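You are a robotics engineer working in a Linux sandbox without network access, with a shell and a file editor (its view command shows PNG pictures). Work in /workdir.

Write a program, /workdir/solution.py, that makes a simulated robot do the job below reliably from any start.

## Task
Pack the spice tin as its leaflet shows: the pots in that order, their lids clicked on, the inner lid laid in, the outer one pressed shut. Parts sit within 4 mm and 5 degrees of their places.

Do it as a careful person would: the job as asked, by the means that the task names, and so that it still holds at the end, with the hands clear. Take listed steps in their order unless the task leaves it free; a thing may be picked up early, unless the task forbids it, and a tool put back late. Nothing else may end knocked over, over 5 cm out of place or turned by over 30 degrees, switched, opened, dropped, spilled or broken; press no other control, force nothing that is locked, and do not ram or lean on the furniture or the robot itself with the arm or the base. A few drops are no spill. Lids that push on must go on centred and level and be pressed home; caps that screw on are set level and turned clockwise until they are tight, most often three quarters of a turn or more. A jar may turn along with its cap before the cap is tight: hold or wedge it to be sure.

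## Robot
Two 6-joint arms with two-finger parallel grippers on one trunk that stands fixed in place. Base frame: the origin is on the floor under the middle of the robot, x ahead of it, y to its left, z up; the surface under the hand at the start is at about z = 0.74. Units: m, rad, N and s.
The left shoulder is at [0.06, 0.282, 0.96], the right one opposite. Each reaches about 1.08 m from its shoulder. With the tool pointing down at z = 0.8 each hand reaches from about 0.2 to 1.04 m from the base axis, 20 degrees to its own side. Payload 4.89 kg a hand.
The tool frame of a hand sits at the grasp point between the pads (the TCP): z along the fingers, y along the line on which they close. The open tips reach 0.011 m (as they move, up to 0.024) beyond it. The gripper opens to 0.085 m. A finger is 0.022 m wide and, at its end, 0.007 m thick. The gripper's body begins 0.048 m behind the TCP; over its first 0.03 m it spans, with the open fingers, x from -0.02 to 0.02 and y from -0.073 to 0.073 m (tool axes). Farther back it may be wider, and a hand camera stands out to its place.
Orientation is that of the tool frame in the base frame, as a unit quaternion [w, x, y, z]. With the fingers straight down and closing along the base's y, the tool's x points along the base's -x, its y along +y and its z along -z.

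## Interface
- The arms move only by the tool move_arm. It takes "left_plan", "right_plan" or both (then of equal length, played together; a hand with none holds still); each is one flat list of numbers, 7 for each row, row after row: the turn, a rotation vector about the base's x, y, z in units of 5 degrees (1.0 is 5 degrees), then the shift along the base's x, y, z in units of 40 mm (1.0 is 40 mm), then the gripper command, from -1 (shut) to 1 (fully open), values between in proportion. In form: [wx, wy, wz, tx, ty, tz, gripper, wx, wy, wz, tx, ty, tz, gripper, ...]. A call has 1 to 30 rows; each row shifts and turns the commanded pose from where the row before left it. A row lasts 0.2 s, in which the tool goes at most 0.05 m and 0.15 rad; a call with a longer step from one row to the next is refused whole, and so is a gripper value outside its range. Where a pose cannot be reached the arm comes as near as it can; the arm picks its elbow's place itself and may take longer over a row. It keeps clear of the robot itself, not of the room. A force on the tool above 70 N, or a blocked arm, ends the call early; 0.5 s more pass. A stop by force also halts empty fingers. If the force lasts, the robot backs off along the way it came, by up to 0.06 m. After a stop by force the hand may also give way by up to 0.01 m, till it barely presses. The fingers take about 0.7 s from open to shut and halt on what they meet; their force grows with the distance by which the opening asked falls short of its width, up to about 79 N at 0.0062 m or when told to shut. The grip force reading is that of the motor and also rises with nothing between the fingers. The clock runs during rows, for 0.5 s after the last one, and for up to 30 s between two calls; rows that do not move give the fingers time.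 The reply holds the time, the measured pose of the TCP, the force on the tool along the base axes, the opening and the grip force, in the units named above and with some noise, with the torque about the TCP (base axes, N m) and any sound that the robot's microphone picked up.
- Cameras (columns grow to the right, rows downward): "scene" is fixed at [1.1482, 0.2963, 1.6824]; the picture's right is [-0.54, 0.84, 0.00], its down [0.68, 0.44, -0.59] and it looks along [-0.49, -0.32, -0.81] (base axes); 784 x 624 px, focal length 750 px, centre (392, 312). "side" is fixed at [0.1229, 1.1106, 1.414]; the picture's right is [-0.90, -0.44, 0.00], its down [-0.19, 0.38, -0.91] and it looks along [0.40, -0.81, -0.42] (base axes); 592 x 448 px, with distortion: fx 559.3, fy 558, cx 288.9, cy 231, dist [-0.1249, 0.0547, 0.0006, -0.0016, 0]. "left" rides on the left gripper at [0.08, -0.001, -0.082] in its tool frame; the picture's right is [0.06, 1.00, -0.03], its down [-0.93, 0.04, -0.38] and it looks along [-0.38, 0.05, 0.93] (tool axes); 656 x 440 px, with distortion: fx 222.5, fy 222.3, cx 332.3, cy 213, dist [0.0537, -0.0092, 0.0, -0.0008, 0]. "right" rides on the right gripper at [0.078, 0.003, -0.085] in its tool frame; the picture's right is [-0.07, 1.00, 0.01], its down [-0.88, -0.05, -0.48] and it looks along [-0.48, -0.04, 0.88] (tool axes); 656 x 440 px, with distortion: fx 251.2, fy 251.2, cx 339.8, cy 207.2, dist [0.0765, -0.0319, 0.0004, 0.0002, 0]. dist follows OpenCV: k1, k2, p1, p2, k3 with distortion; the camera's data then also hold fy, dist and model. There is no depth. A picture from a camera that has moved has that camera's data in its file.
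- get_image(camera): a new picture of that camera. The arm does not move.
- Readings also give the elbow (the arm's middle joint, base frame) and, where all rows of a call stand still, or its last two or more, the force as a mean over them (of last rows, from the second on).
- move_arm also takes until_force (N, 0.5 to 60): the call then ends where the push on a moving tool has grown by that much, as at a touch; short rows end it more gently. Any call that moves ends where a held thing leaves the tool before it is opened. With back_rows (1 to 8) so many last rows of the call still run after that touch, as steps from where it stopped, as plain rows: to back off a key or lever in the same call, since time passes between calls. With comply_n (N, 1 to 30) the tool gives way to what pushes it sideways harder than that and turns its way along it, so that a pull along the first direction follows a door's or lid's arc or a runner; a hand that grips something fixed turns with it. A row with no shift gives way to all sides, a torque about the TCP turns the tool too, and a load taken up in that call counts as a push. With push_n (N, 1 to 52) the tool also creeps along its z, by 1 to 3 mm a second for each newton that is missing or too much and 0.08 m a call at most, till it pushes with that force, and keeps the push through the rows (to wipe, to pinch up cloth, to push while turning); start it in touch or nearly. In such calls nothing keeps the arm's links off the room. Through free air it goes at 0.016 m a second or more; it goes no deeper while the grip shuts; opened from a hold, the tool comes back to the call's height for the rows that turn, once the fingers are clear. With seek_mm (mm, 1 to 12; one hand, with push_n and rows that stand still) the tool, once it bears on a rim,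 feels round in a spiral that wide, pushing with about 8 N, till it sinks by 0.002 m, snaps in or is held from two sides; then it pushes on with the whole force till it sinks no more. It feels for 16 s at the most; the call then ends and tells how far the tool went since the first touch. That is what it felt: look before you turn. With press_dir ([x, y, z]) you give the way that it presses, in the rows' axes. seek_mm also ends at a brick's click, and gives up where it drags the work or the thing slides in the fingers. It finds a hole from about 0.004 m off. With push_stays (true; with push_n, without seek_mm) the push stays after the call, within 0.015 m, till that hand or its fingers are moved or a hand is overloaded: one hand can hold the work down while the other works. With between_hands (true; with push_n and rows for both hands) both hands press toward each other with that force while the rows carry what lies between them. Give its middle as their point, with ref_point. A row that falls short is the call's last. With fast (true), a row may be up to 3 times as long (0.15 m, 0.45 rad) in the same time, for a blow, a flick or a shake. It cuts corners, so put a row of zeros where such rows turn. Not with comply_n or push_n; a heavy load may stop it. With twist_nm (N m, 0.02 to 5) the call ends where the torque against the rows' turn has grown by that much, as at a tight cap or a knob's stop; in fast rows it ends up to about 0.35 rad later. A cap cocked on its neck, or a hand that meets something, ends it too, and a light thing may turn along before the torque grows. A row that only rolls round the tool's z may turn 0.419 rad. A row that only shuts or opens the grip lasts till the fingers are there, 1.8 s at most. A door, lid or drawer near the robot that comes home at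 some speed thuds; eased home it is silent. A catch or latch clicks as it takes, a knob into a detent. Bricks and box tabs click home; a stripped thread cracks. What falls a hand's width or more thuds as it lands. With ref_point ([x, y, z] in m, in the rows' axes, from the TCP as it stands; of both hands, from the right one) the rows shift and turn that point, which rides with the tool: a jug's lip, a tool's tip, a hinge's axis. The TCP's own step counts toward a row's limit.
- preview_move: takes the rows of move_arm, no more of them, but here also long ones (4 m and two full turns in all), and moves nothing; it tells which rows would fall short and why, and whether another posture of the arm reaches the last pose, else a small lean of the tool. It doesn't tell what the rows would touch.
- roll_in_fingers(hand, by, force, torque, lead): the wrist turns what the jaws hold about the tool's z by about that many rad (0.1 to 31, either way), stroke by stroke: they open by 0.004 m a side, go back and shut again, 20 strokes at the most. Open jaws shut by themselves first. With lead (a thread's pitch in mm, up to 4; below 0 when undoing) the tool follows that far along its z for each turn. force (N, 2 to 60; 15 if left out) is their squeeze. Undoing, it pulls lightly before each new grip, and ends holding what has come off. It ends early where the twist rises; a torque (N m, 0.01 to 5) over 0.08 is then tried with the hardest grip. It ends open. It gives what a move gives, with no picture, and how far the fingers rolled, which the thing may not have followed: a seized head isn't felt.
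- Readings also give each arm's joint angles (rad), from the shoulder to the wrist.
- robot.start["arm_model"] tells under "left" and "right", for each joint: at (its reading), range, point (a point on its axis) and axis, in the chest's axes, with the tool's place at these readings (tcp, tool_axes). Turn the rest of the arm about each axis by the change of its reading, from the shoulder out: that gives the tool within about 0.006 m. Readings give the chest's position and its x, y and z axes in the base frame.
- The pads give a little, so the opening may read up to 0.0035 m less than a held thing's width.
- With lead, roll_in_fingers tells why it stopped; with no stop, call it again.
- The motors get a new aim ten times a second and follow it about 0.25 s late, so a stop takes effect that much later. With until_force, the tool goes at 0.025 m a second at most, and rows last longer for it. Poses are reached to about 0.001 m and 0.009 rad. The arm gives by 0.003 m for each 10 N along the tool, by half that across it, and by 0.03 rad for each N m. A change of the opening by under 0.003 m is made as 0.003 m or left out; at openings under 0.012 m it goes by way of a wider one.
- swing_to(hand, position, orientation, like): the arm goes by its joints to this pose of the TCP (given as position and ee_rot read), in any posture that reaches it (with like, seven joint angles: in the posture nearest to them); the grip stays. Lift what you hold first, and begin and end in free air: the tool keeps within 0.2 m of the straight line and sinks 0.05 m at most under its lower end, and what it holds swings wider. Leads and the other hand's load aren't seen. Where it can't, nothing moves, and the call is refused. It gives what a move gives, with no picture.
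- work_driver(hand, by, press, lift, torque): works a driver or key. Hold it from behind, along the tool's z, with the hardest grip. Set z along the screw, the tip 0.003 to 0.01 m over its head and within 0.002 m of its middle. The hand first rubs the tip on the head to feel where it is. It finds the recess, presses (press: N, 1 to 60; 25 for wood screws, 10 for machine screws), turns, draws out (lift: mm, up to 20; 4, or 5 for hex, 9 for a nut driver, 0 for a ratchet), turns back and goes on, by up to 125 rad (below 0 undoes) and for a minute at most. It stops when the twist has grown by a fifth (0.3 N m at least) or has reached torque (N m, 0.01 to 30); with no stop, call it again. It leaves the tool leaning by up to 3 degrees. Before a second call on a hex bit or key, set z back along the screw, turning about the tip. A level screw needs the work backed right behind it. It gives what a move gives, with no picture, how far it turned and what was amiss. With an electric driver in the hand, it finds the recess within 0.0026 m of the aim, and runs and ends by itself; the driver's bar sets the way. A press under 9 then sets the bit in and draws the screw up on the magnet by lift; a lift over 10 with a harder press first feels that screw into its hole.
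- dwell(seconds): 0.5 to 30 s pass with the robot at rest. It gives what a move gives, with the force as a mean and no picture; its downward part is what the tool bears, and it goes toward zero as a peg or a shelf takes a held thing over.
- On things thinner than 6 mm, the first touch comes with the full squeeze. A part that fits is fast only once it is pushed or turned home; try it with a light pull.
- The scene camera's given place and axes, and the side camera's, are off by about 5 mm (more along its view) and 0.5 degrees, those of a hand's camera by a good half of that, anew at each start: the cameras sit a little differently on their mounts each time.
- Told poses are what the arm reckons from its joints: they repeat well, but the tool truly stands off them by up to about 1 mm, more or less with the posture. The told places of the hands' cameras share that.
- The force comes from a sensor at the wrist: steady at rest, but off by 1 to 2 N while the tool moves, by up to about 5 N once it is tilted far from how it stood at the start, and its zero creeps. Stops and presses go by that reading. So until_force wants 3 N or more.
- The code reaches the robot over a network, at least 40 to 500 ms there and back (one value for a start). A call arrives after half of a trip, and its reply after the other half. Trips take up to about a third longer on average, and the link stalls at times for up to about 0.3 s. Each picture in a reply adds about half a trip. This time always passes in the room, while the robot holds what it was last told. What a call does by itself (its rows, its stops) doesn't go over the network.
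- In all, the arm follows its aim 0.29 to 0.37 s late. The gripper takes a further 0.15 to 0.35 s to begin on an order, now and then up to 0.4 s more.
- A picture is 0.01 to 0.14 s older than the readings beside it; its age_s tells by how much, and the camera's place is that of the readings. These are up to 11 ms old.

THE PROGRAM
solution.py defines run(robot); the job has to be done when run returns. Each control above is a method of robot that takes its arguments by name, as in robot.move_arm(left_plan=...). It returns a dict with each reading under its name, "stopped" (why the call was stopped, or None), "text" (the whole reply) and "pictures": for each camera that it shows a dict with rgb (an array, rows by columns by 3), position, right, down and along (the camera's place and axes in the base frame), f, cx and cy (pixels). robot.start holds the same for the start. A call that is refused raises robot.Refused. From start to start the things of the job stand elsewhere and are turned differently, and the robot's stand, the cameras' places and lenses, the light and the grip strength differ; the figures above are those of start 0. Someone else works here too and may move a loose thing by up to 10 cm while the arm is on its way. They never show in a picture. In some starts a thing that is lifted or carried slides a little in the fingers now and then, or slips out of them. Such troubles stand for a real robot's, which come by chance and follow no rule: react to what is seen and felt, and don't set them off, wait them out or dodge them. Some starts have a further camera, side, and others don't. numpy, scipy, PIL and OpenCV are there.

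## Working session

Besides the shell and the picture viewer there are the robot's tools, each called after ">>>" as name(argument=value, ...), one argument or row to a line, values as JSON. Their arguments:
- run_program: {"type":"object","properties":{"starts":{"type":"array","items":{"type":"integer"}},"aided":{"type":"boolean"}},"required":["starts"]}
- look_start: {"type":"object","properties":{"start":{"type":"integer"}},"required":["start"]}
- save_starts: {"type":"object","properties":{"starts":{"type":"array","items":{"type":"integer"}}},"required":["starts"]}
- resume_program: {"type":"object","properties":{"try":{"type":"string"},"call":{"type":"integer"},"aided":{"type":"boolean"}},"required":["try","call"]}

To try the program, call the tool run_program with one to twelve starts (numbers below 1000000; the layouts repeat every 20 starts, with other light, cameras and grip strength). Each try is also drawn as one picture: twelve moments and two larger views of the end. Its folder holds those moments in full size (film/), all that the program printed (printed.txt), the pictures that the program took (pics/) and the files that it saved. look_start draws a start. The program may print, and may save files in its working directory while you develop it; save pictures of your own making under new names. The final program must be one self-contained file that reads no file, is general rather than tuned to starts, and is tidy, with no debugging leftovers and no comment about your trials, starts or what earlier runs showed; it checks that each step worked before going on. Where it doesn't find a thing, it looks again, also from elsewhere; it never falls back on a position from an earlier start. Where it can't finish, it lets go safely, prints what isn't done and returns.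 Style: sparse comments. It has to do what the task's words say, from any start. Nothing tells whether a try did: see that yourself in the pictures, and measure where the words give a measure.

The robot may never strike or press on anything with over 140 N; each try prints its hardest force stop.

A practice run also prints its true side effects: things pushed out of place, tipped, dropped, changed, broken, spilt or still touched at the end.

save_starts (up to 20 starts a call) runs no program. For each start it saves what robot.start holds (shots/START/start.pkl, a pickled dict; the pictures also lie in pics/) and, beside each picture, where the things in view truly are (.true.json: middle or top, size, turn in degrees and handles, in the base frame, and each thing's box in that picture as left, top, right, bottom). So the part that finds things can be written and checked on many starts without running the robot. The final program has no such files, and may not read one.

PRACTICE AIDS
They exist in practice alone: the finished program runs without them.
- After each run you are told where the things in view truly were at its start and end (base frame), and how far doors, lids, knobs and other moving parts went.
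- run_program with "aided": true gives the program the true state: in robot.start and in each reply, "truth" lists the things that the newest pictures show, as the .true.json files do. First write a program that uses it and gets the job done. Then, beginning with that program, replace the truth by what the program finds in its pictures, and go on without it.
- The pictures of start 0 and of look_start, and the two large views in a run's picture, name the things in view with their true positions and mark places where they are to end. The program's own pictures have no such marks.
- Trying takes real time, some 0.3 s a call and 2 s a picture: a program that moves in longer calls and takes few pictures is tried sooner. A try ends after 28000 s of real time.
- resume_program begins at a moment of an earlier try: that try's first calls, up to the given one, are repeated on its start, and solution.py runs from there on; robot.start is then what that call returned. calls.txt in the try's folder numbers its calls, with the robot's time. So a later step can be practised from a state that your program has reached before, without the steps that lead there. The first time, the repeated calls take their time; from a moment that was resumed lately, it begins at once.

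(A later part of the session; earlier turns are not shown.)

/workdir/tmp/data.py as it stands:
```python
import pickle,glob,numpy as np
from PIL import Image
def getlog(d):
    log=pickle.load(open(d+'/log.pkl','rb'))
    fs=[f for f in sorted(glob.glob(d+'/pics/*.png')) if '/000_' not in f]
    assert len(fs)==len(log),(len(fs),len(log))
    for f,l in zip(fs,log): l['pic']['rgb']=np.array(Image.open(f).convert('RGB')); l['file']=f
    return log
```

```bash
cd /workdir && cat src/c_find.py src/d_leaflet.py src/e_hand.py
```

```text
# ---------------------------------------------------------------- finding

def support(view, thing):
    """How well a picture bears a thing out, from 0 to 1, and what share of it is in view."""
    scores, shares = [], []
    for circle in thing.shape.circles:
        points, normals, found, strength, share = trace(view, thing, circle, 2 * MM)
        miss = np.sum((found - view.project(points)) * normals, 1)
        scores.append(np.sum(strength * np.exp(-(miss / 0.9) ** 2)) / max(len(points), 8))
        shares.append(share)
    return float(np.prod(scores) ** (1 / len(scores))), min(shares)


def ring_response(colours, seen, circle, per_cell):
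    """How much each cell of a plan view looks like the middle of this circle."""
    cells = np.arange(-int((circle.radius + circle.width) / per_cell) - 4, 1)
    x, y = np.meshgrid(*[np.concatenate([cells, -cells[-2::-1]])] * 2, indexing="ij")
    out = np.hypot(x, y) + 1e-6
    image = ndimage.gaussian_filter(darkness(colours) if circle.shows == "dark" else brightness(colours), 1.0)
    along_x, along_y = np.gradient(image)

    def ring(radius):
        weights = np.exp(-0.5 * ((out - radius / per_cell) / (0.8 + radius / 80)) ** 2)
        return weights / weights.sum()

    if circle.shows == "line" and circle.width < 4:
        (xx, xy), yy = np.gradient(along_x), np.gradient(along_y, axis=1)
        parts, least = [xx, xy * 2 ** 0.5, yy], circle.contrast / 16
        kernels = ring(circle.radius) * np.array([x * x, x * y * 2 ** 0.5, y * y]) / out ** 2
    else:
        edges = ring(circle.radius)
        if circle.shows == "line":
            edges = (ring(circle.radius + circle.width / 2) - ring(circle.radius - circle.width / 2)) / 2
        parts, least, kernels = [along_x, along_y], circle.contrast / 8, edges * np.array([x, y]) / out
    weight = seen / (np.linalg.norm(parts, axis=0) + least)
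    return -sum(cv2.filter2D((part * weight).astype(np.float32), -1, kernel, borderType=cv2.BORDER_CONSTANT)
                for part, kernel in zip(parts, kernels))


def spot(view, like, reach, count, rise=0.004):
    """The likeliest things of one kind in a picture, within reach of where like stands, as (score, thing)."""
    cell = (1.0 if like.shape.radius < 50 else 1.5) * like.unit
    cells = np.arange(-reach - like.radius, reach + like.radius, cell)
    grid = np.stack([*np.meshgrid(cells, cells, indexing="ij"), np.zeros((len(cells),) * 2)], -1)
    response = 0.0
    for circle in like.shape.circles:
        height = circle.high if circle.shows == "line" else (circle.high + circle.low) / 2
        response += ring_response(*view.sample(grid + like.foot + UP * height * like.unit), circle, cell / like.unit)
    response[np.linalg.norm(grid, axis=-1) > reach] = 0
    peaks = np.argwhere((response == ndimage.maximum_filter(response, 15)) & (response > 0.08))
    found = []
    for peak in sorted(map(tuple, peaks), key=lambda peak: -response[peak])[:count]:
        thing = like.copy(like.foot + grid[peak], UP)
        fit([thing], [view], (3 * MM, 2 * MM, MM), rise=rise, lean=0.05 * (like.kind == "pot"))
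        score, share = support(view, thing)
        found.append((score * min(1.0, share / 0.7), thing))
    return sorted(found, key=lambda pair: -pair[0])


SPICES = {"orange": (135, 74, 38), "red": (100, 32, 33), "brown": (67, 57, 42), "green": (73, 95, 49),
          "black": (31, 30, 33), "yellow": (135, 111, 25), "white": (141, 157, 164)}


def tone(colours):
    """Lightness, redness and yellowness."""
    red, green, blue = np.moveaxis(np.log(np.asarray(colours, float) + 30), -1, 0)
    return np.stack([0.3 * (red + green), 1.2 * (red - green), 0.6 * (green - blue)], -1)


def spice_tone(view, pot):
    colours, seen = view.sample(pot.level(27.4) + disc(0, 0, 14 * pot.unit) @ pot.frame[:, :2].T)
    return tone(np.median(colours[seen] if seen.any() else colours, 0))


def disc(x, y, radius):
    turns = np.arange(40)
    return np.array([x, y]) + radius * np.sqrt(turns / 39)[:, None] * heading(2.4 * turns)[:, :2]


# ---------------------------------------------------------------- the leaflet

# Places on the sheet in sheet widths, from the middle of its lower edge: across, up, radius.
DRAWINGS = [(u, v, 0.071) for u in (-0.359, -0.121, 0.119) for v in (0.308, 0.517)] + [
    (0.359, 0.517, 0.08), (-0.240, 0.119, 0.089), (0.239, 0.110, 0.081)]
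RING = np.radians(30 + 60 * np.arange(6))
FROM_ABOVE = [(0.239 + 0.049 * np.cos(angle), 0.110 + 0.049 * np.sin(angle), 0.014) for angle in RING] + [
    (0.239, 0.110, 0.019)]
STEP_ICONS = [(u, 0.626, 0.007) for u in (-0.155, -0.091, -0.026, 0.084, 0.149, 0.215, 0.454)]
SHEET_HEIGHT = 0.72


class Leaflet:
    """The sheet on its stand; pose is x, y, z of its lower edge's middle, turn, slope and width."""

    def __init__(self, pose):
        self.pose = np.asarray(pose, float)
        facing, slope = self.pose[..., 3], self.pose[..., 4:5]
        self.across = heading(facing - np.pi / 2)
        self.upward = heading(facing) * np.cos(slope) + UP * np.sin(slope)

    def at(self, places):
        u, v = np.asarray(places, float).T[..., None]
        return self.pose[..., None, :3] + self.pose[..., None, 5:] * (
            u * self.across[..., None, :] + v * self.upward[..., None, :])

    def distance(self, points):
        offset, width = points - self.pose[:3], self.pose[5]
        return np.max([offset @ np.cross(self.across, self.upward), np.abs(offset @ self.across) - width / 2,
                       offset[:, 2] - SHEET_HEIGHT * width * self.upward[2]], 0)

    def likeness(self, views):
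        """Correlation of the pictures with white paper, darker drawings and a darker surround."""
        out, run = heading(np.arange(12) * np.pi / 6)[:, :2], np.linspace(0.03, 0.97, 16)
        border = np.array([(share - 0.5, 0) for share in run] + [(u, 0.5 * share) for u in (-0.5, 0.5) for share in run])
        inward = np.repeat([(0, 1), (1, 0), (-1, 0)], len(run), 0)
        dark = np.vstack([(u, v) + share * r * out for u, v, r in DRAWINGS for share in (0.6, 0.9)]
                         + [border - gap * inward for gap in (0.008, 0.03)])
        white = np.vstack([(u, v) + share * r * out for u, v, r in DRAWINGS for share in (1.1, 1.3)]
                          + [border + gap * inward for gap in (0.008, 0.035)])
        expected, total = np.repeat([0.0, 1.0], [len(dark), len(white)]), 0.0
        for view in views:
            colours, seen = view.sample(self.at(np.vstack([dark, white])))
            count = seen.sum(-1, keepdims=True) + 1e-6
            a, b = [seen * (x - np.sum(x * seen, -1, keepdims=True) / count) for x in (colours.min(-1), expected)]
            total += np.sum(a * b, -1) / np.sqrt(np.sum(a * a, -1) * np.sum(b * b, -1) + 1) * seen.mean(-1) ** 0.25
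        return total / len(views)


def find_leaflet(views, tin):
    grid = np.meshgrid(tin.foot[0] + np.arange(0.08, 0.34, 0.015), tin.foot[1] + np.arange(-0.36, 0.3, 0.015),
                       tin.foot[2], np.radians(np.arange(-30, 31, 7.5)), np.radians(60), 0.41)
    poses, steps = np.stack(grid, -1).reshape(-1, 6), np.array([0.01, 0.01, 0.003, 0.06, 0.02, 0.02])
    scores = np.concatenate([Leaflet(part).likeness(views) for part in np.array_split(poses, 20)])
    found = []
    for pose in poses[np.argsort(-scores)[:5]]:
        best = minimize(lambda x: 0.001 * x[2:] @ x[2:] - Leaflet(pose + x * steps).likeness(views), np.zeros(6),
                        method="Nelder-Mead", options=dict(initial_simplex=np.eye(7, 6), xatol=0.03, maxfev=400))
        found.append((-best.fun, Leaflet(pose + best.x * steps)))
    return max(found, key=lambda pair: pair[0])


def read_order(view, leaflet, patches):
    """The spices that these seven patches show, or None where they are not all in plain view."""
    samples = [view.sample(leaflet.at(disc(*patch))) for patch in patches]
    if not all(seen.all() for _, seen in samples):
        return None
    printed, real = tone([np.median(colours, 0) for colours, _ in samples]), tone(list(SPICES.values()))
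    printed, real = [(tones - tones.mean(0)) / (tones.std(0) + 1e-6) for tones in (printed, real)]
    costs = np.sum((printed[:, None] - real) ** 2, -1)
    rows, columns = linear_sum_assignment(costs)
    return [list(SPICES)[column] for column in columns] if costs[rows, columns].max() < 2.0 else None


# ---------------------------------------------------------------- the arms

Posture = namedtuple("Posture", "bearing forearm stretch roll")


def attitude(yaw, lean=0.0):
    """Fingers down, turned about the vertical and tipped about the line on which they close."""
    return turn([0, 0, yaw]) @ turn([0, -lean, 0]) @ DOWN


def reading_pose(reading, side):
    return np.array(reading[f"{side}_position"]), Rotation.from_quat(np.roll(reading[f"{side}_ee_rot"], -1)).as_matrix()


class Hand:
    """One arm. Rows count from the commanded pose, so that is kept track of as aim and aim_tool."""

    def __init__(self, robot, side):
        self.robot, self.side, self.reading = robot, side, robot.start
        self.outward = 1 if side == "left" else -1
        self.shoulder = np.add(robot.start["arm_model"][side]["point"][0], robot.start["chest position"])
        self.opening, self.held = self.gap, None
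        self.reset_aim()
        self.mount = Mount(robot.start["pictures"][side], self.aim, self.aim_tool)
        self.lane = self.outward * min(0.24, self.outward * self.aim[1])
        bearing = self.posture(self.aim, self.aim_tool).bearing
        self.berth = self.shoulder + turn([0, 0, bearing]) @ [0.33, -self.outward * 0.134, 0.14]

    @property
    def tcp(self):
        return np.array(self.reading[f"{self.side}_position"])

    @property
    def gap(self):
        return self.reading[f"{self.side}_finger_gap"]

    @property
    def force(self):
        return np.array(self.reading[f"{self.side}_contact_force"])

    def reset_aim(self):
        self.aim, self.aim_tool = reading_pose(self.reading, self.side)
        self.checks = 0.5

    def check_aim(self):
        """Averages a reading taken in free air into the commanded pose."""
        tcp, tool = reading_pose(self.reading, self.side)
        self.checks = 1 if np.linalg.norm(tcp - self.aim) > 3 * MM else min(self.checks + 1, 5)
        self.aim = self.aim + (tcp - self.aim) / self.checks
        self.aim_tool = turn(Rotation.from_matrix(tool @ self.aim_tool.T).as_rotvec() / self.checks) @ self.aim_tool

    def posture(self, tcp, tool):
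        wrist = tcp - 0.242 * tool[:, 2] - self.shoulder
        bearing = np.arctan2(wrist[1], wrist[0]) + self.outward * np.arcsin(min(1.0, 0.134 / np.hypot(*wrist[:2])))
        sideways = heading(bearing + np.pi / 2)
        link = np.cross(tool[:, 2], sideways)
        forearm = wrist - 0.1 * link / np.linalg.norm(link) + self.outward * 0.134 * sideways
        return Posture(bearing, forearm + self.shoulder, np.linalg.norm(forearm),
                       np.arctan2(link @ tool[:, 1], -link @ tool[:, 0]))

    def load(self, pose=None):
        """The held thing in the base frame."""
        tcp, tool = pose or reading_pose(self.reading, self.side)
        return self.held.copy(tcp + tool @ self.held.foot, tool @ self.held.axis)

    def hold(self, thing, pose=None):
        tcp, tool = pose or reading_pose(self.reading, self.side)
        self.held = thing.copy(tool.T @ (thing.foot - tcp), tool.T @ thing.axis)

    def rows_to(self, tcp, tool, step):
        """Rows along a straight line, turning the way that stays within the last joint's range."""
        yaws, tips = [], []
        for pose in ((self.aim, self.aim_tool), (tcp, tool)):
            posture = self.posture(*pose)
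            yaws.append(posture.bearing - posture.roll)
            tips.append(Rotation.from_matrix(pose[1] @ attitude(yaws[-1]).T).as_rotvec())
        shift, yaw, tip = tcp - self.aim, yaws[1] - yaws[0], tips[1] - tips[0]
        count = int(np.ceil(max(np.linalg.norm(shift) / step, np.linalg.norm(tip + UP * yaw) / 0.13) - 1e-3))
        rows = []
        for share in np.arange(1, count + 1) / max(count, 1):
            turned = turn(tips[0] + share * tip) @ attitude(yaws[0] + share * yaw)
            spin = Rotation.from_matrix(turned @ self.aim_tool.T).as_rotvec(degrees=True)
            rows.append([*spin / 5, *shift / count / 0.04])
            self.aim, self.aim_tool = self.aim + shift / count, turned
        return rows

    def play(self, rows, rest=0, **options):
        """Runs rows; tells whether they were stopped."""
        rows = [[*row, self.opening / 0.0425 - 1] for row in rows + [[0.0] * 6] * max(rest, not rows)]
        for first in range(0, len(rows), 30):
            plan = np.clip(rows[first:first + 30], -9, [9] * 6 + [1]).ravel().tolist()
            self.reading = self.robot.move_arm(**{f"{self.side}_plan": plan}, **options)
            if self.reading["stopped"]:
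                self.reset_aim()
                return True
        return False

    def go(self, *poses, step=0.04):
        """Moves through free air."""
        stopped = self.play([row for tcp, tool in poses for row in self.rows_to(tcp, tool, step)], rest=1)
        if stopped:
            raise Trouble(f"the {self.side} hand {self.reading['stopped']}")
        self.check_aim()
        if np.linalg.norm(self.tcp - poses[-1][0]) > 0.01:
            raise Trouble(f"the {self.side} hand fell short of its place")

    def feel(self, tcp, force=4.0, step=2 * MM):
        """Moves slowly; tells whether something was touched."""
        return self.play(self.rows_to(tcp, self.aim_tool, step), until_force=force)

    def set_jaws(self, opening):
        self.opening = opening
        self.play([], rest=4)

    def look(self):
        return View(self.robot.get_image(camera=self.side)["pictures"][self.side], self.mount, self.gap)
```

```bash
cd /workdir && cat src/f_table.py src/z_dev.py tmp/dev.py
```

```text
# ---------------------------------------------------------------- what stands where

TABLE_HEIGHT = 0.74
MAT_THICKNESS = 0.01
LEAST_SCORE = {"tin": 0.25, "pot": 0.55, "pot lid": 0.38, "inner lid": 0.35, "outer lid": 0.3}


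class Table:
    """Both hands and all that they have found out about the work place."""

    def __init__(self, robot):
        self.hands = [Hand(robot, "right"), Hand(robot, "left")]
        self.mat, self.unit = TABLE_HEIGHT + MAT_THICKNESS, MM
        self.tin = self.leaflet = self.mat_outline = None
        self.loose, self.packed, self.fitted = [], [], []
        self.tones = {spice: tone(colour) for spice, colour in SPICES.items()}
        self.edges = {hand: hand.outward * hand.lane + 0.1 for hand in self.hands}

    @property
    def things(self):
        return self.loose + self.packed + self.fitted + [self.tin] * (self.tin is not None)

    def reaches(self, hand, tcp, tool):
        """Whether the arm gets there, clear of the other hand and without its forearm straying far past the kit."""
        posture = hand.posture(tcp, tool)
        other = next(other.berth for other in self.hands if other is not hand)
        return (posture.stretch < 0.805 and abs(posture.roll) < 2.85
                and hand.outward * posture.forearm[1] < self.edges[hand] + 0.055
                and hand.outward * (tcp[1] - other[1]) > 0.03
                and min(apart(other, tcp), apart(other, tcp - 0.24 * tool[:, 2])) > 0.2)

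    def clearance(self, hand, tcp, tool, gap, obstacles):
        points = gripper_points(round(gap, 3), tuple(hand.mount.place)) @ tool.T + tcp
        margins = [thing.distance(points).min() for thing in obstacles if apart(thing.foot, tcp) < thing.radius + 0.15]
        if self.leaflet:
            margins.append(self.leaflet.distance(points).min() - 0.015)
        return min(margins + [self.edges[hand] + 0.1 - np.max(hand.outward * points[:, 1])])

    def hover(self, hand, tcp, tool):
        """The same place, just high enough for the hand and its load to pass over everything."""
        highest = max([self.mat + 0.075] + [thing.top[2] for thing in self.things])
        hang = 0.026
        if hand.held:
            load = hand.load((np.zeros(3), tool))
            hang = max(hang, load.radius * np.sin(np.radians(load.tilt)) - load.foot[2])
        return at_height(tcp, highest + hang + 0.012)

    def travel(self, hand, tcp, tool):
        for other in self.hands:
            if other is not hand and np.linalg.norm(other.aim - other.berth) > 0.02:
                other.go(*self.route(other, other.berth, DOWN))
        hand.go(*self.route(hand, np.array(tcp, float), tool))

    def route(self, hand, tcp, tool):
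        ends = [(hand.aim, hand.aim_tool), (tcp, tool)]
        return [(at_height(place, max(place[2], self.hover(hand, place, turned)[2])), turned)
                for place, turned in ends] + ends[1:]

    def vantage(self, hand, point, tool, rise):
        """A place within reach from which the camera sees this point well, or None."""
        ray = tool @ hand.mount.axes @ [0, -0.36, 1] - 0.4 * UP
        camera = self.hover(hand, point, tool) + UP * rise + tool @ hand.mount.place
        ideal = point + ray * (camera[2] - point[2]) / ray[2] - tool @ hand.mount.place
        for offset in disc(0, 0, 0.1 + rise / 2):
            tcp = ideal + [*offset, 0]
            if self.reaches(hand, tcp, tool) and self.clearance(hand, tcp, tool, hand.gap, []) > 0:
                return tcp
        return None

    def look_over(self, point, rise, hands=None):
        """A picture of the place round a point, by whichever hand gets there."""
        for lean in np.radians([0, 15, 30]):
            for hand in hands or sorted(self.hands, key=lambda hand: apart(hand.shoulder, point)):
                for yaw in np.radians([0, 30, -30, 60, -60]):
                    tcp = self.vantage(hand, point, attitude(yaw, lean), rise)
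                    if tcp is not None:
                        self.travel(hand, tcp, attitude(yaw, lean))
                        return hand.look()
        return None

    def survey(self, height):
        views = []
        for hand in self.hands:
            for x in (0.56, 0.67, 0.78):
                self.travel(hand, [x, hand.lane, self.mat + height], DOWN)
                views.append(hand.look())
        return views

    def sightings(self, view, kind, around=None, reach=None):
        """The things of one kind that a picture shows standing round the tin."""
        around = view.tcp if around is None else around
        like = Thing(kind, at_height(around, self.mat), self.unit)
        found = []
        for score, thing in spot(view, like, reach or view.place[2] - self.mat, 10 if "pot" in kind else 3):
            beside = found + [self.tin] * (self.tin is not None and kind != "tin")
            if (score > LEAST_SCORE[kind] and not (self.leaflet and self.leaflet.distance(thing.foot[None])[0] < 0)
                    and all(apart(thing.foot, other.foot) > 0.8 * (thing.radius + other.radius) for other in beside)):
                thing.score = score
                found.append(thing)
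        return found

    def guess_scale(self, views):
        def fitness(unit):
            scores = [score for view in views[1::3]
                      for score, _ in spot(view, Thing("pot", at_height(view.tcp, self.mat), unit), 0.3, 4, rise=0.0)]
            return sum(sorted(scores)[-5:])

        self.unit = max(np.arange(0.92, 1.25, 0.04) * MM, key=fitness)
        pots = [pot for view in views[1::3] for pot in self.sightings(view, "pot") if pot.score > 0.7]
        if len(pots) < 3:
            raise Trouble("the pots were not found")
        fit(pots, views, np.array([9, 9, 6, 6, 4, 4, 2, 2]) * MM, rise=0.01, lean=0.05, scale=0.04,
            mounts=[hand.mount for hand in self.hands])
        self.unit, self.mat = pots[0].unit, np.percentile([pot.foot[2] for pot in pots], 60)

    def take_stock(self, views):
        tins = [tin for view in views for tin in self.sightings(view, "tin")]
        if not tins:
            raise Trouble("the tin was not found")
        self.tin = max(tins, key=lambda tin: sum(other.score for other in tins if apart(tin.foot, other.foot) < 0.01))
        self.leaflet = find_leaflet([view for view in views if view.tcp[0] > self.tin.foot[0] - 0.12] or views, self.tin)[1]
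        pots, tones = [], []
        for view in reversed(views):
            for pot in self.sightings(view, "pot"):
                if all(apart(pot.foot, other.foot) > pot.radius for other in pots):
                    pots.append(pot)
                    tones.append([])
                tones[np.argmin([apart(pot.foot, other.foot) for other in pots])].append(spice_tone(view, pot))
        costs = np.array([[np.sum((np.mean(seen, 0) - known) ** 2) + 0.02 / len(seen) for known in self.tones.values()]
                          for seen in tones])
        if len(pots) < len(SPICES) or costs[linear_sum_assignment(costs)].max() > 0.15:
            raise Trouble("not all the pots were found")
        self.loose = []
        for row, column in zip(*linear_sum_assignment(costs)):
            pots[row].spice = list(SPICES)[column]
            self.tones[pots[row].spice] = np.mean(tones[row], 0)
            self.loose.append(pots[row])
        for view in views:
            for kind in ("outer lid", "inner lid", "pot lid"):
                self.review(view, kind)
        sure = [thing for thing in self.things if thing.score > LEAST_SCORE[thing.kind] + 0.1]
        self.edges = {hand: max(hand.outward * thing.foot[1] + thing.radius for thing in sure) for hand in self.hands}
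        self.mat_outline = ConvexHull([thing.foot[:2] + offset for thing in sure if thing.kind != "pot"
                                       for offset in disc(0, 0, 0.6 * thing.radius)]).equations

    def review(self, view, kind, around=None, reach=None):
        """Brings the list of loose things up to date from a picture; returns those that it shows."""
        found = []
        for thing in self.sightings(view, kind, around, reach):
            if apart(thing.foot, self.tin.foot) < 0.6 and not (kind == "pot lid" and any(
                    other.kind != kind and apart(thing.foot, other.foot) < other.radius
                    and support(view, other)[0] > 0.2 for other in self.loose)):
                found.append(thing)
        if kind == "pot":
            found = self.name_pots(view, found)
        elif kind != "pot lid":
            found = found[:1]
        for thing in found:
            same = [other for other in self.loose if str(other) == str(thing)
                    and (kind != "pot lid" or apart(thing.foot, other.foot) < 1.5 * thing.radius)]
            thing.score = max([thing.score] + [other.score for other in same])
            self.loose = [other for other in self.loose if other not in same] + [thing]
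        return found

    def name_pots(self, view, pots):
        taken = [thing.spice for thing in self.packed + [hand.held for hand in self.hands if hand.held]]
        spices = [spice for spice in SPICES if spice not in taken]
        costs = np.zeros((len(pots), len(spices)))
        for row, pot in enumerate(pots):
            there = [other.spice for other in self.loose if apart(pot.foot, other.foot) < pot.radius / 2]
            costs[row] = [np.linalg.norm(spice_tone(view, pot) - self.tones[spice]) - 0.1 * (spice in there) for spice in spices]
        for row, column in zip(*linear_sum_assignment(np.minimum(costs, 0.25))):
            if costs[row, column] < 0.25:
                pots[row].spice = spices[column]
        return [pot for pot in pots if pot.spice]

    def free_spots(self, radius, near):
        """Places on the mat with that much room round them, the nearest first."""
        steps = np.arange(-0.45, 0.45, 0.015)
        spots = np.stack(np.meshgrid(steps, steps, 0.0), -1).reshape(-1, 3) + at_height(self.tin.foot, self.mat)
        spots = spots[np.max(spots[:, :2] @ self.mat_outline[:, :2].T + self.mat_outline[:, 2], 1) < -0.02]
        for thing in self.things:
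            spots = spots[np.hypot(*(spots - thing.foot).T[:2]) > thing.radius + radius]
        return sorted(spots, key=lambda spot: apart(spot, near))

    def calibrate(self, hand, views):
        """Finds how the camera really sits: from views with the wrist turned, and a touch of the mat."""
        middle = at_height(self.tin.foot + [-0.09, hand.outward * 0.1, 0], self.mat + 0.15)
        while hand.posture(middle, DOWN).stretch > 0.77:
            middle += at_height(hand.shoulder - middle, 0) * 0.02
        views = [view for view in views if view.mount is hand.mount]
        bearing = hand.posture(middle, DOWN).bearing
        for yaw, shift in ((-2.1, 0.0), (0.0, 0.0), (2.1, 0.0), (2.1, -0.08)):
            self.travel(hand, middle + [shift, 0, 0], attitude(bearing - hand.outward * yaw))
            views.append(hand.look())
        things = [thing.copy() for thing in self.things if apart(thing.foot, middle) < 0.25]
        fit(things, views, np.array([8, 6, 6, 4, 4, 2]) * MM, rise=0.005, lean=0.1, scale=0.02, mounts=[hand.mount])
        things = [thing for thing in things
                  if all(score > 0.3 for score, share in (support(view, thing) for view in views[-4:]) if share > 0.7)]
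        fit(things, views, np.array([3, 2, 2, 1, 1]) * MM, rise=0.005, lean=0.1, scale=0.02, mounts=[hand.mount])
        if len(things) < 3:
            raise Trouble(f"the {hand.side} camera could not be calibrated")
        self.unit = things[0].unit
        for view in views[-4:]:
            for kind in ("pot", "pot lid"):
                self.review(view, kind)
        heights = np.array([thing.foot[2] for thing in things])
        seen_at = np.median(heights[heights > np.percentile(heights, 75) - 3 * MM])
        felt_at = self.touch_mat(hand, middle)
        if abs(felt_at - seen_at) > 0.012:
            raise Trouble("the mat was not where the camera saw it")
        hand.mount.error[:3] += hand.mount.axes.T @ [0, 0, seen_at - felt_at]
        hand.mount.calibrated = True
        for thing in self.things:
            thing.foot[2] += felt_at - self.mat
            thing.unit = self.unit
        self.mat = self.tin.foot[2] = felt_at

    def touch_mat(self, hand, near):
        hand.opening = 0.0
        for spot in self.free_spots(0.025, near):
            tcp, tool = spot + UP * tip_reach(0.0), attitude(0.0)
            if self.reaches(hand, tcp + UP * 0.1, tool) and self.clearance(hand, tcp, tool, 0.0, self.things) > 0.008:
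                self.travel(hand, self.hover(hand, tcp, tool), tool)
                hand.feel(tcp + UP * 0.015, step=5 * MM)
                hand.feel(tcp - UP * 0.02)
                height = hand.tcp[2] - tip_reach(0.0)
                hand.go((self.hover(hand, tcp, tool), tool))
                return height
        raise Trouble("no free place was found on the mat")

    def read_leaflet(self):
        """The spices in the order of the steps: round the ring, then the middle."""
        readings = []
        for distance, place in ((0.34, (0.12, 0.3)), (0.3, (0.2, 0.15)), (0.36, (0.0, 0.3)), (0.27, (0.1, 0.15))):
            target = self.leaflet.at([place])[0]
            tool = attitude(self.leaflet.pose[3], np.radians(45))
            for hand in sorted(self.hands, key=lambda hand: apart(hand.shoulder, target)):
                ray = tool @ hand.mount.axes @ [0, -0.33, 0.94]
                tcp = target - distance * ray - tool @ hand.mount.place
                if self.reaches(hand, tcp, tool):
                    hand.opening = 0.085
                    self.travel(hand, tcp, tool)
                    view = hand.look()
                    likeness, leaflet = find_leaflet([view], self.tin)
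                    if likeness > 0.65:
                        self.leaflet = leaflet
                        ring = read_order(view, leaflet, FROM_ABOVE)
                        if ring and ring in readings + [read_order(view, leaflet, STEP_ICONS)]:
                            return ring
                        readings.append(ring)
                    break
        raise Trouble("the leaflet could not be read")


# ================= DEV =================
import pickle as _pk, time as _time, traceback as _tb
np.set_printoptions(precision=1, suppress=True, linewidth=220)
import builtins as _b
_F = open('dev.txt', 'w')
def print(*a, **k):
    if 'file' in k: return _b.print(*a, **k)
    _b.print(*a, file=_F, flush=True)
    if not str(a[0]).startswith(('  ', '==')): _b.print(' '.join(map(str, a))[:110] if 'Traceback' not in str(a[0]) else a[0][-600:])
class _Robot:
    def __init__(s, robot):
        s.r = robot; s.start = robot.start; s.Refused = robot.Refused; s.n = 0; s.truth = robot.start.get('truth', []); s.t = 0; s.log = []; s.calls = open('moves.txt', 'w')
    def move_arm(s, **k):
        r = s.r.move_arm(**k); s.n += 1; s.t = r['time']
        h = 'left' if 'left_plan' in k else 'right'
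        p = np.array(k[h + '_plan']).reshape(-1, 7)
        print(s.n, r['time'], h[0], len(p), 'd', p[:, 3:6].sum(0) * 40, 'uf' if 'until_force' in k else '', 'p', np.array(r[h + '_position']) * 1e3, 'F', r[h + '_contact_force'], 'M', r[h + '_moment'], 'gap', r[h + '_finger_gap'], r[h + '_finger_force'], r.get('heard') or '', r['stopped'] or '', file=s.calls, flush=True)
        if r.get('heard') and 'snap' not in str(r['heard']) or r['stopped'] and 'as much as was asked' not in r['stopped']: print('  !!', s.n, r.get('heard'), r['stopped'])
        return r
    def dwell(s, **k):
        s.n += 1; return s.r.dwell(**k)
    def get_image(s, camera):
        r = s.r.get_image(camera=camera); s.n += 1; s.truth = r.get('truth', [])
        h = [h for h in _P.hands if h.side == camera][0]
        s.log.append(dict(n=s.n, hand=camera, truth=s.truth, gap=h.gap, state=_state()))
        return r
def _state():
    d = lambda t: None if t is None else (t.kind, t.foot.copy(), t.unit, t.axis.copy(), t.spice)
    return dict(mat=_P.mat, unit=_P.unit, tin=d(_P.tin), leaflet=_P.leaflet and _P.leaflet.pose, outline=_P.mat_outline, tones=dict(_P.tones), order=_P.order,
                **{k: [d(t) for t in getattr(_P, k)] for k in ('loose', 'packed', 'fitted')},
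                hands={h.side: dict(place=h.mount.place, axes=h.mount.axes, error=h.mount.error.copy(), cal=h.mount.calibrated, held=d(h.held), edge=_P.edges[h], berth=h.berth, lane=h.lane) for h in _P.hands})
def _err(t):
    c = [x for x in _R.truth if (t.spice + ' ' in x['name'] if t.spice else t.kind + '$' in x['name'] + '$')]
    if not c: return ''
    mid = t.level(t.shape.height / 2); x = min(c, key=lambda x: np.linalg.norm(x['centre'] - mid))
    return 'err%s tilt %.0f/%s' % ((mid - x['centre']) * 1e3, t.tilt, x['tilt'])
def _wrap(cls, name, after=None, before=None):
    f = getattr(cls, name)
    def g(self, *a, **k):
        b = before(self, *a, **k) if before else None
        r = f(self, *a, **k)
        if after: after(self, r, b, *a, **k)
        return r
    setattr(cls, name, g)
def _init(s, r, b, *a):
    global _P; _P = s
_wrap(Packer, '__init__', _init)
_wrap(Packer, 'attempt', before=lambda s, name, step: print('==', name, 'call', _R.n, 't', _R.t))
_wrap(Packer, 'guess_scale', lambda s, r, b, v: print('  scale %.3f mat %.4f' % (s.unit * 1e3, s.mat)))
_wrap(Packer, 'take_stock', lambda s, r, b, v: print('  stock', [(str(t), round(t.score, 2)) for t in s.things], [round(float(e), 3) for e in s.edges.values()]))
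_wrap(Packer, 'calibrate', lambda s, r, b, h, v: print('  calib', h.side, 'k %.4f mat %.4f' % (s.unit * 1e3, s.mat), h.mount.axes @ h.mount.error[:3] * 1e3, [(round(x['size'][0] / .172, 3), x['foot_top_z'][0]) for x in _R.start.get('truth', []) if 'spice tin' in x['name']]))
_wrap(Packer, 'read_leaflet', lambda s, r, b: print('  order', r))
_wrap(Packer, 'measure', lambda s, r, b, t, g: print('  measure', _R.n, t, g.hand.side, 'lean %.0f yaw %.0f' % (np.degrees(g.lean), np.degrees(g.yaw)), r and (r.foot * 1e3), r and _err(r)))
_wrap(Packer, 'take', lambda s, r, b, t, g: print('  took gap-w %.1f F %s dz %.1f' % ((g.hand.gap - t.width) * 1e3, g.hand.reading[g.hand.side + '_finger_force'], (t.foot[2] - s.mat) * 1e3)))
_wrap(Packer, 'check_load', lambda s, r, b, h, v: h.held and print('  load', _R.n, 'sup %.2f' % b[1], 'change', (h.held.foot - b[0].foot) * 1e3, np.degrees(h.held.axis - b[0].axis)[:2], 'before', b[2], 'after', _err(h.load((v.tcp, v.tool)))), lambda s, h, v: (h.held.copy(), support(v, h.load((v.tcp, v.tool)))[0], _err(h.load((v.tcp, v.tool)))))
_wrap(Packer, 'track_tin', lambda s, r, b, v: print('  tin', _R.n, r, 'moved', (s.tin.foot - b)[:2] * 1e3, 'sup %.2f %.2f' % support(v, s.tin), _err(s.tin)[:19], 'pots', ' '.join('%.1f/%.0f' % (apart(p.foot, s.slot(i)) * 1e3, support(v, p)[0] * 100) for i, p in enumerate(s.packed))), lambda s, v: s.tin.foot.copy())
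_wrap(Packer, 'lower', lambda s, r, b, h, tcp, *a: print('  lower', _R.n, 'over %.1f' % (r * 1e3), 'off', (h.tcp - tcp)[:2] * 1e3))
_wrap(Packer, 'press', lambda s, r, b, h: print('  press', r, 'calls', _R.n - b[1], 'moved', (h.tcp - b[0]) * 1e3), lambda s, h: (h.tcp, _R.n))
_run = run
def run(robot):
    global _R
    _R = _Robot(robot); t0 = _time.process_time()
    try: _run(_R)
    except Exception: print(_tb.format_exc())
    print('cpu %.0f calls %d time %s' % (_time.process_time() - t0, _R.n, _R.t))
    _pk.dump(_R.log, open('log.pkl', 'wb'))
import sys,glob,pickle,json,time
sys.path.insert(0,'/workdir/tmp')
from data import getlog
from PIL import Image
_src=''.join(open(f).read() for f in sorted(glob.glob('/workdir/src/[a-y]_*.py')))
open('/workdir/tmp/_all.py','w').write(_src)
exec(compile(_src,'/workdir/tmp/_all.py','exec'))
np.set_printoptions(precision=2,suppress=True,linewidth=200)
def kind_of(n):
    return 'tin' if 'spice tin' in n else 'inner lid' if 'inner' in n else 'pot lid' if 'pot lid' in n else 'pot' if n.endswith(' pot') else 'outer lid' if 'lid' in n else None
def true_things(T,unit):
    out=[]
    for t in T:
        k=kind_of(t['name'])
        if k:
            th=Thing(k,[*t['centre'][:2],t['foot_top_z'][0]],unit,spice=t['name'].split()[0] if k=='pot' else None); th.true=th.foot.copy(); th.ttilt=t['tilt']; out.append(th)
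    return out
def load_run(d):
    log=getlog(d); mounts={}
    for l in log:
        h=l['hand']; r=l['read']; q=r[h+'_ee_rot']
        if h not in mounts: mounts[h]=Mount(l['pic'],np.array(r[h+'_position']),Rotation.from_quat([*q[1:],q[0]]).as_matrix())
        l['view']=View(l['pic'],mounts[h],r[h+'_finger_gap'])
    unit=[t['size'][0] for l in log for t in l['truth'] if 'spice tin' in t['name']][0]/172
    return log,mounts,unit
def overlay(view,things,reach=1.5*MM,zoom=1,box=None,gain=1.5):
    x0,y0,x1,y1=box or (0,0,view.rgb.shape[1],view.rgb.shape[0])
    M=np.array([[zoom,0,-x0*zoom],[0,zoom,-y0*zoom]],float)
    im=cv2.warpAffine(np.clip(view.rgb*gain*(0.6+0.4*view.clear[...,None])+(1-view.clear[...,None])*[30,0,0],0,255).astype(np.uint8),M,(int((x1-x0)*zoom),int((y1-y0)*zoom)),flags=cv2.INTER_CUBIC)
    for t in things:
        for c in t.shape.circles:
            tr=trace(view,t,c,reach)
            if not len(tr.points): continue
            for p,f,s in zip(view.project(tr.points),tr.found,tr.strength):
                cv2.circle(im,tuple(((p-[x0,y0])*zoom).round().astype(int)),0 if zoom<3 else 1,(255,255,0),-1)
                if zoom>=3 and s>0.3: cv2.circle(im,tuple(((f-[x0,y0])*zoom).round().astype(int)),1,(255,0,0) if s>0.7 else (255,0,255),-1)
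    return im
def crop(view,t,size=320,**k):
    p=view.project(np.vstack([t.level(h)+heading(np.linspace(0,6.3,30))*t.radius*1.15 for h in (0,t.shape.height)]))
    c=(p.max(0)+p.min(0))/2; r=min((p.max(0)-p.min(0)).max()/2,330)
    return cv2.resize(overlay(view,[t],zoom=size/(2*r),box=(c[0]-r,c[1]-r,c[0]+r,c[1]+r),**k),(size,size),interpolation=cv2.INTER_NEAREST)
def sheet(ims,cols,out='/workdir/tmp/a.png'):
    h=max(i.shape[0] for i in ims);w=max(i.shape[1] for i in ims)
    M=np.zeros((h*((len(ims)+cols-1)//cols),w*cols,3),np.uint8)
    for i,im in enumerate(ims): M[i//cols*h:i//cols*h+im.shape[0],i%cols*w:i%cols*w+im.shape[1]]=im
    Image.fromarray(M).save(out)
def load_pic(f):
    d=json.load(open(f[:-4]+'.json')); d['rgb']=np.array(Image.open(f).convert('RGB')); return d
def start_mounts(s):
    d=pickle.load(open(f'/workdir/shots/{s}/start.pkl','rb'))
    return d,{h:Mount(d['pictures'][h],np.array(d[h+'_position']),Rotation.from_quat(np.roll(d[h+'_ee_rot'],-1)).as_matrix()) for h in('left','right')}
def polar(v,t,h,r0,r1,sc=8,gain=1.3):
    a=np.linspace(0,2*np.pi,900); az=np.arctan2(*(v.place-t.foot)[1::-1])
    r=np.arange(r0,r1,1/sc)
    P=t.level(h)+heading(a+az-np.pi/2)[None]*r[:,None,None]*t.unit
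    c,seen=v.sample(P); im=np.clip(c*gain*(0.5+0.5*seen[...,None]),0,255).astype(np.uint8).copy()
    for x in range(int(r0)+1,int(r1)):
        if x%2==0:
            y=int((x-r0)*sc); im[y,::150]=[255,0,0]; im[y,1::150]=[255,0,0];im[y,2::150]=[255,0,0]; cv2.putText(im,str(x),(5,y+4),0,0.35,(255,255,0))
    im[-2:]=0
    return im
class Fake:
    class Refused(Exception): pass
    def __init__(s,n): s.start=pickle.load(open(f'/workdir/shots/{n%20}/start.pkl','rb'))
def logs(d): return {l['n']:l for l in pickle.load(open(f'/workdir/runs/{d}/log.pkl','rb'))}
def restore(d,n):
    l=logs(d)[n]; st=l['state']; P=Packer(Fake(int(d.split('start')[1])))
    mk=lambda t: None if t is None else Thing(*t)
    P.mat,P.unit,P.tin,P.mat_outline,P.tones,P.order=st['mat'],st['unit'],mk(st['tin']),st['outline'],st['tones'],st['order']
    P.leaflet=None if st['leaflet'] is None else Leaflet(st['leaflet'])
    for k in('loose','packed','fitted'): setattr(P,k,[mk(t) for t in st[k]])
    for h in P.hands:
        x=st['hands'][h.side]; h.mount.place,h.mount.axes,h.mount.error,h.mount.calibrated,h.held,P.edges[h],h.berth,h.lane=x['place'],x['axes'],x['error'],x['cal'],mk(x['held']),x['edge'],x['berth'],x['lane']
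    h=[h for h in P.hands if h.side==l['hand']][0]
    return P,h,View(load_pic(picfile(d,n)),h.mount,l['gap']),l['truth']

def picfile(d,n):
    fs=sorted([f for f in glob.glob(f'/workdir/runs/{d}/pics/*.png') if '/000_' not in f],key=lambda f:int(f.split('/')[-1].split('_')[0]))
    ks=list(logs(d)); assert len(ks)==len(fs),(len(ks),len(fs))
    return fs[ks.index(n)]
logs=lru_cache(None)(logs)
```

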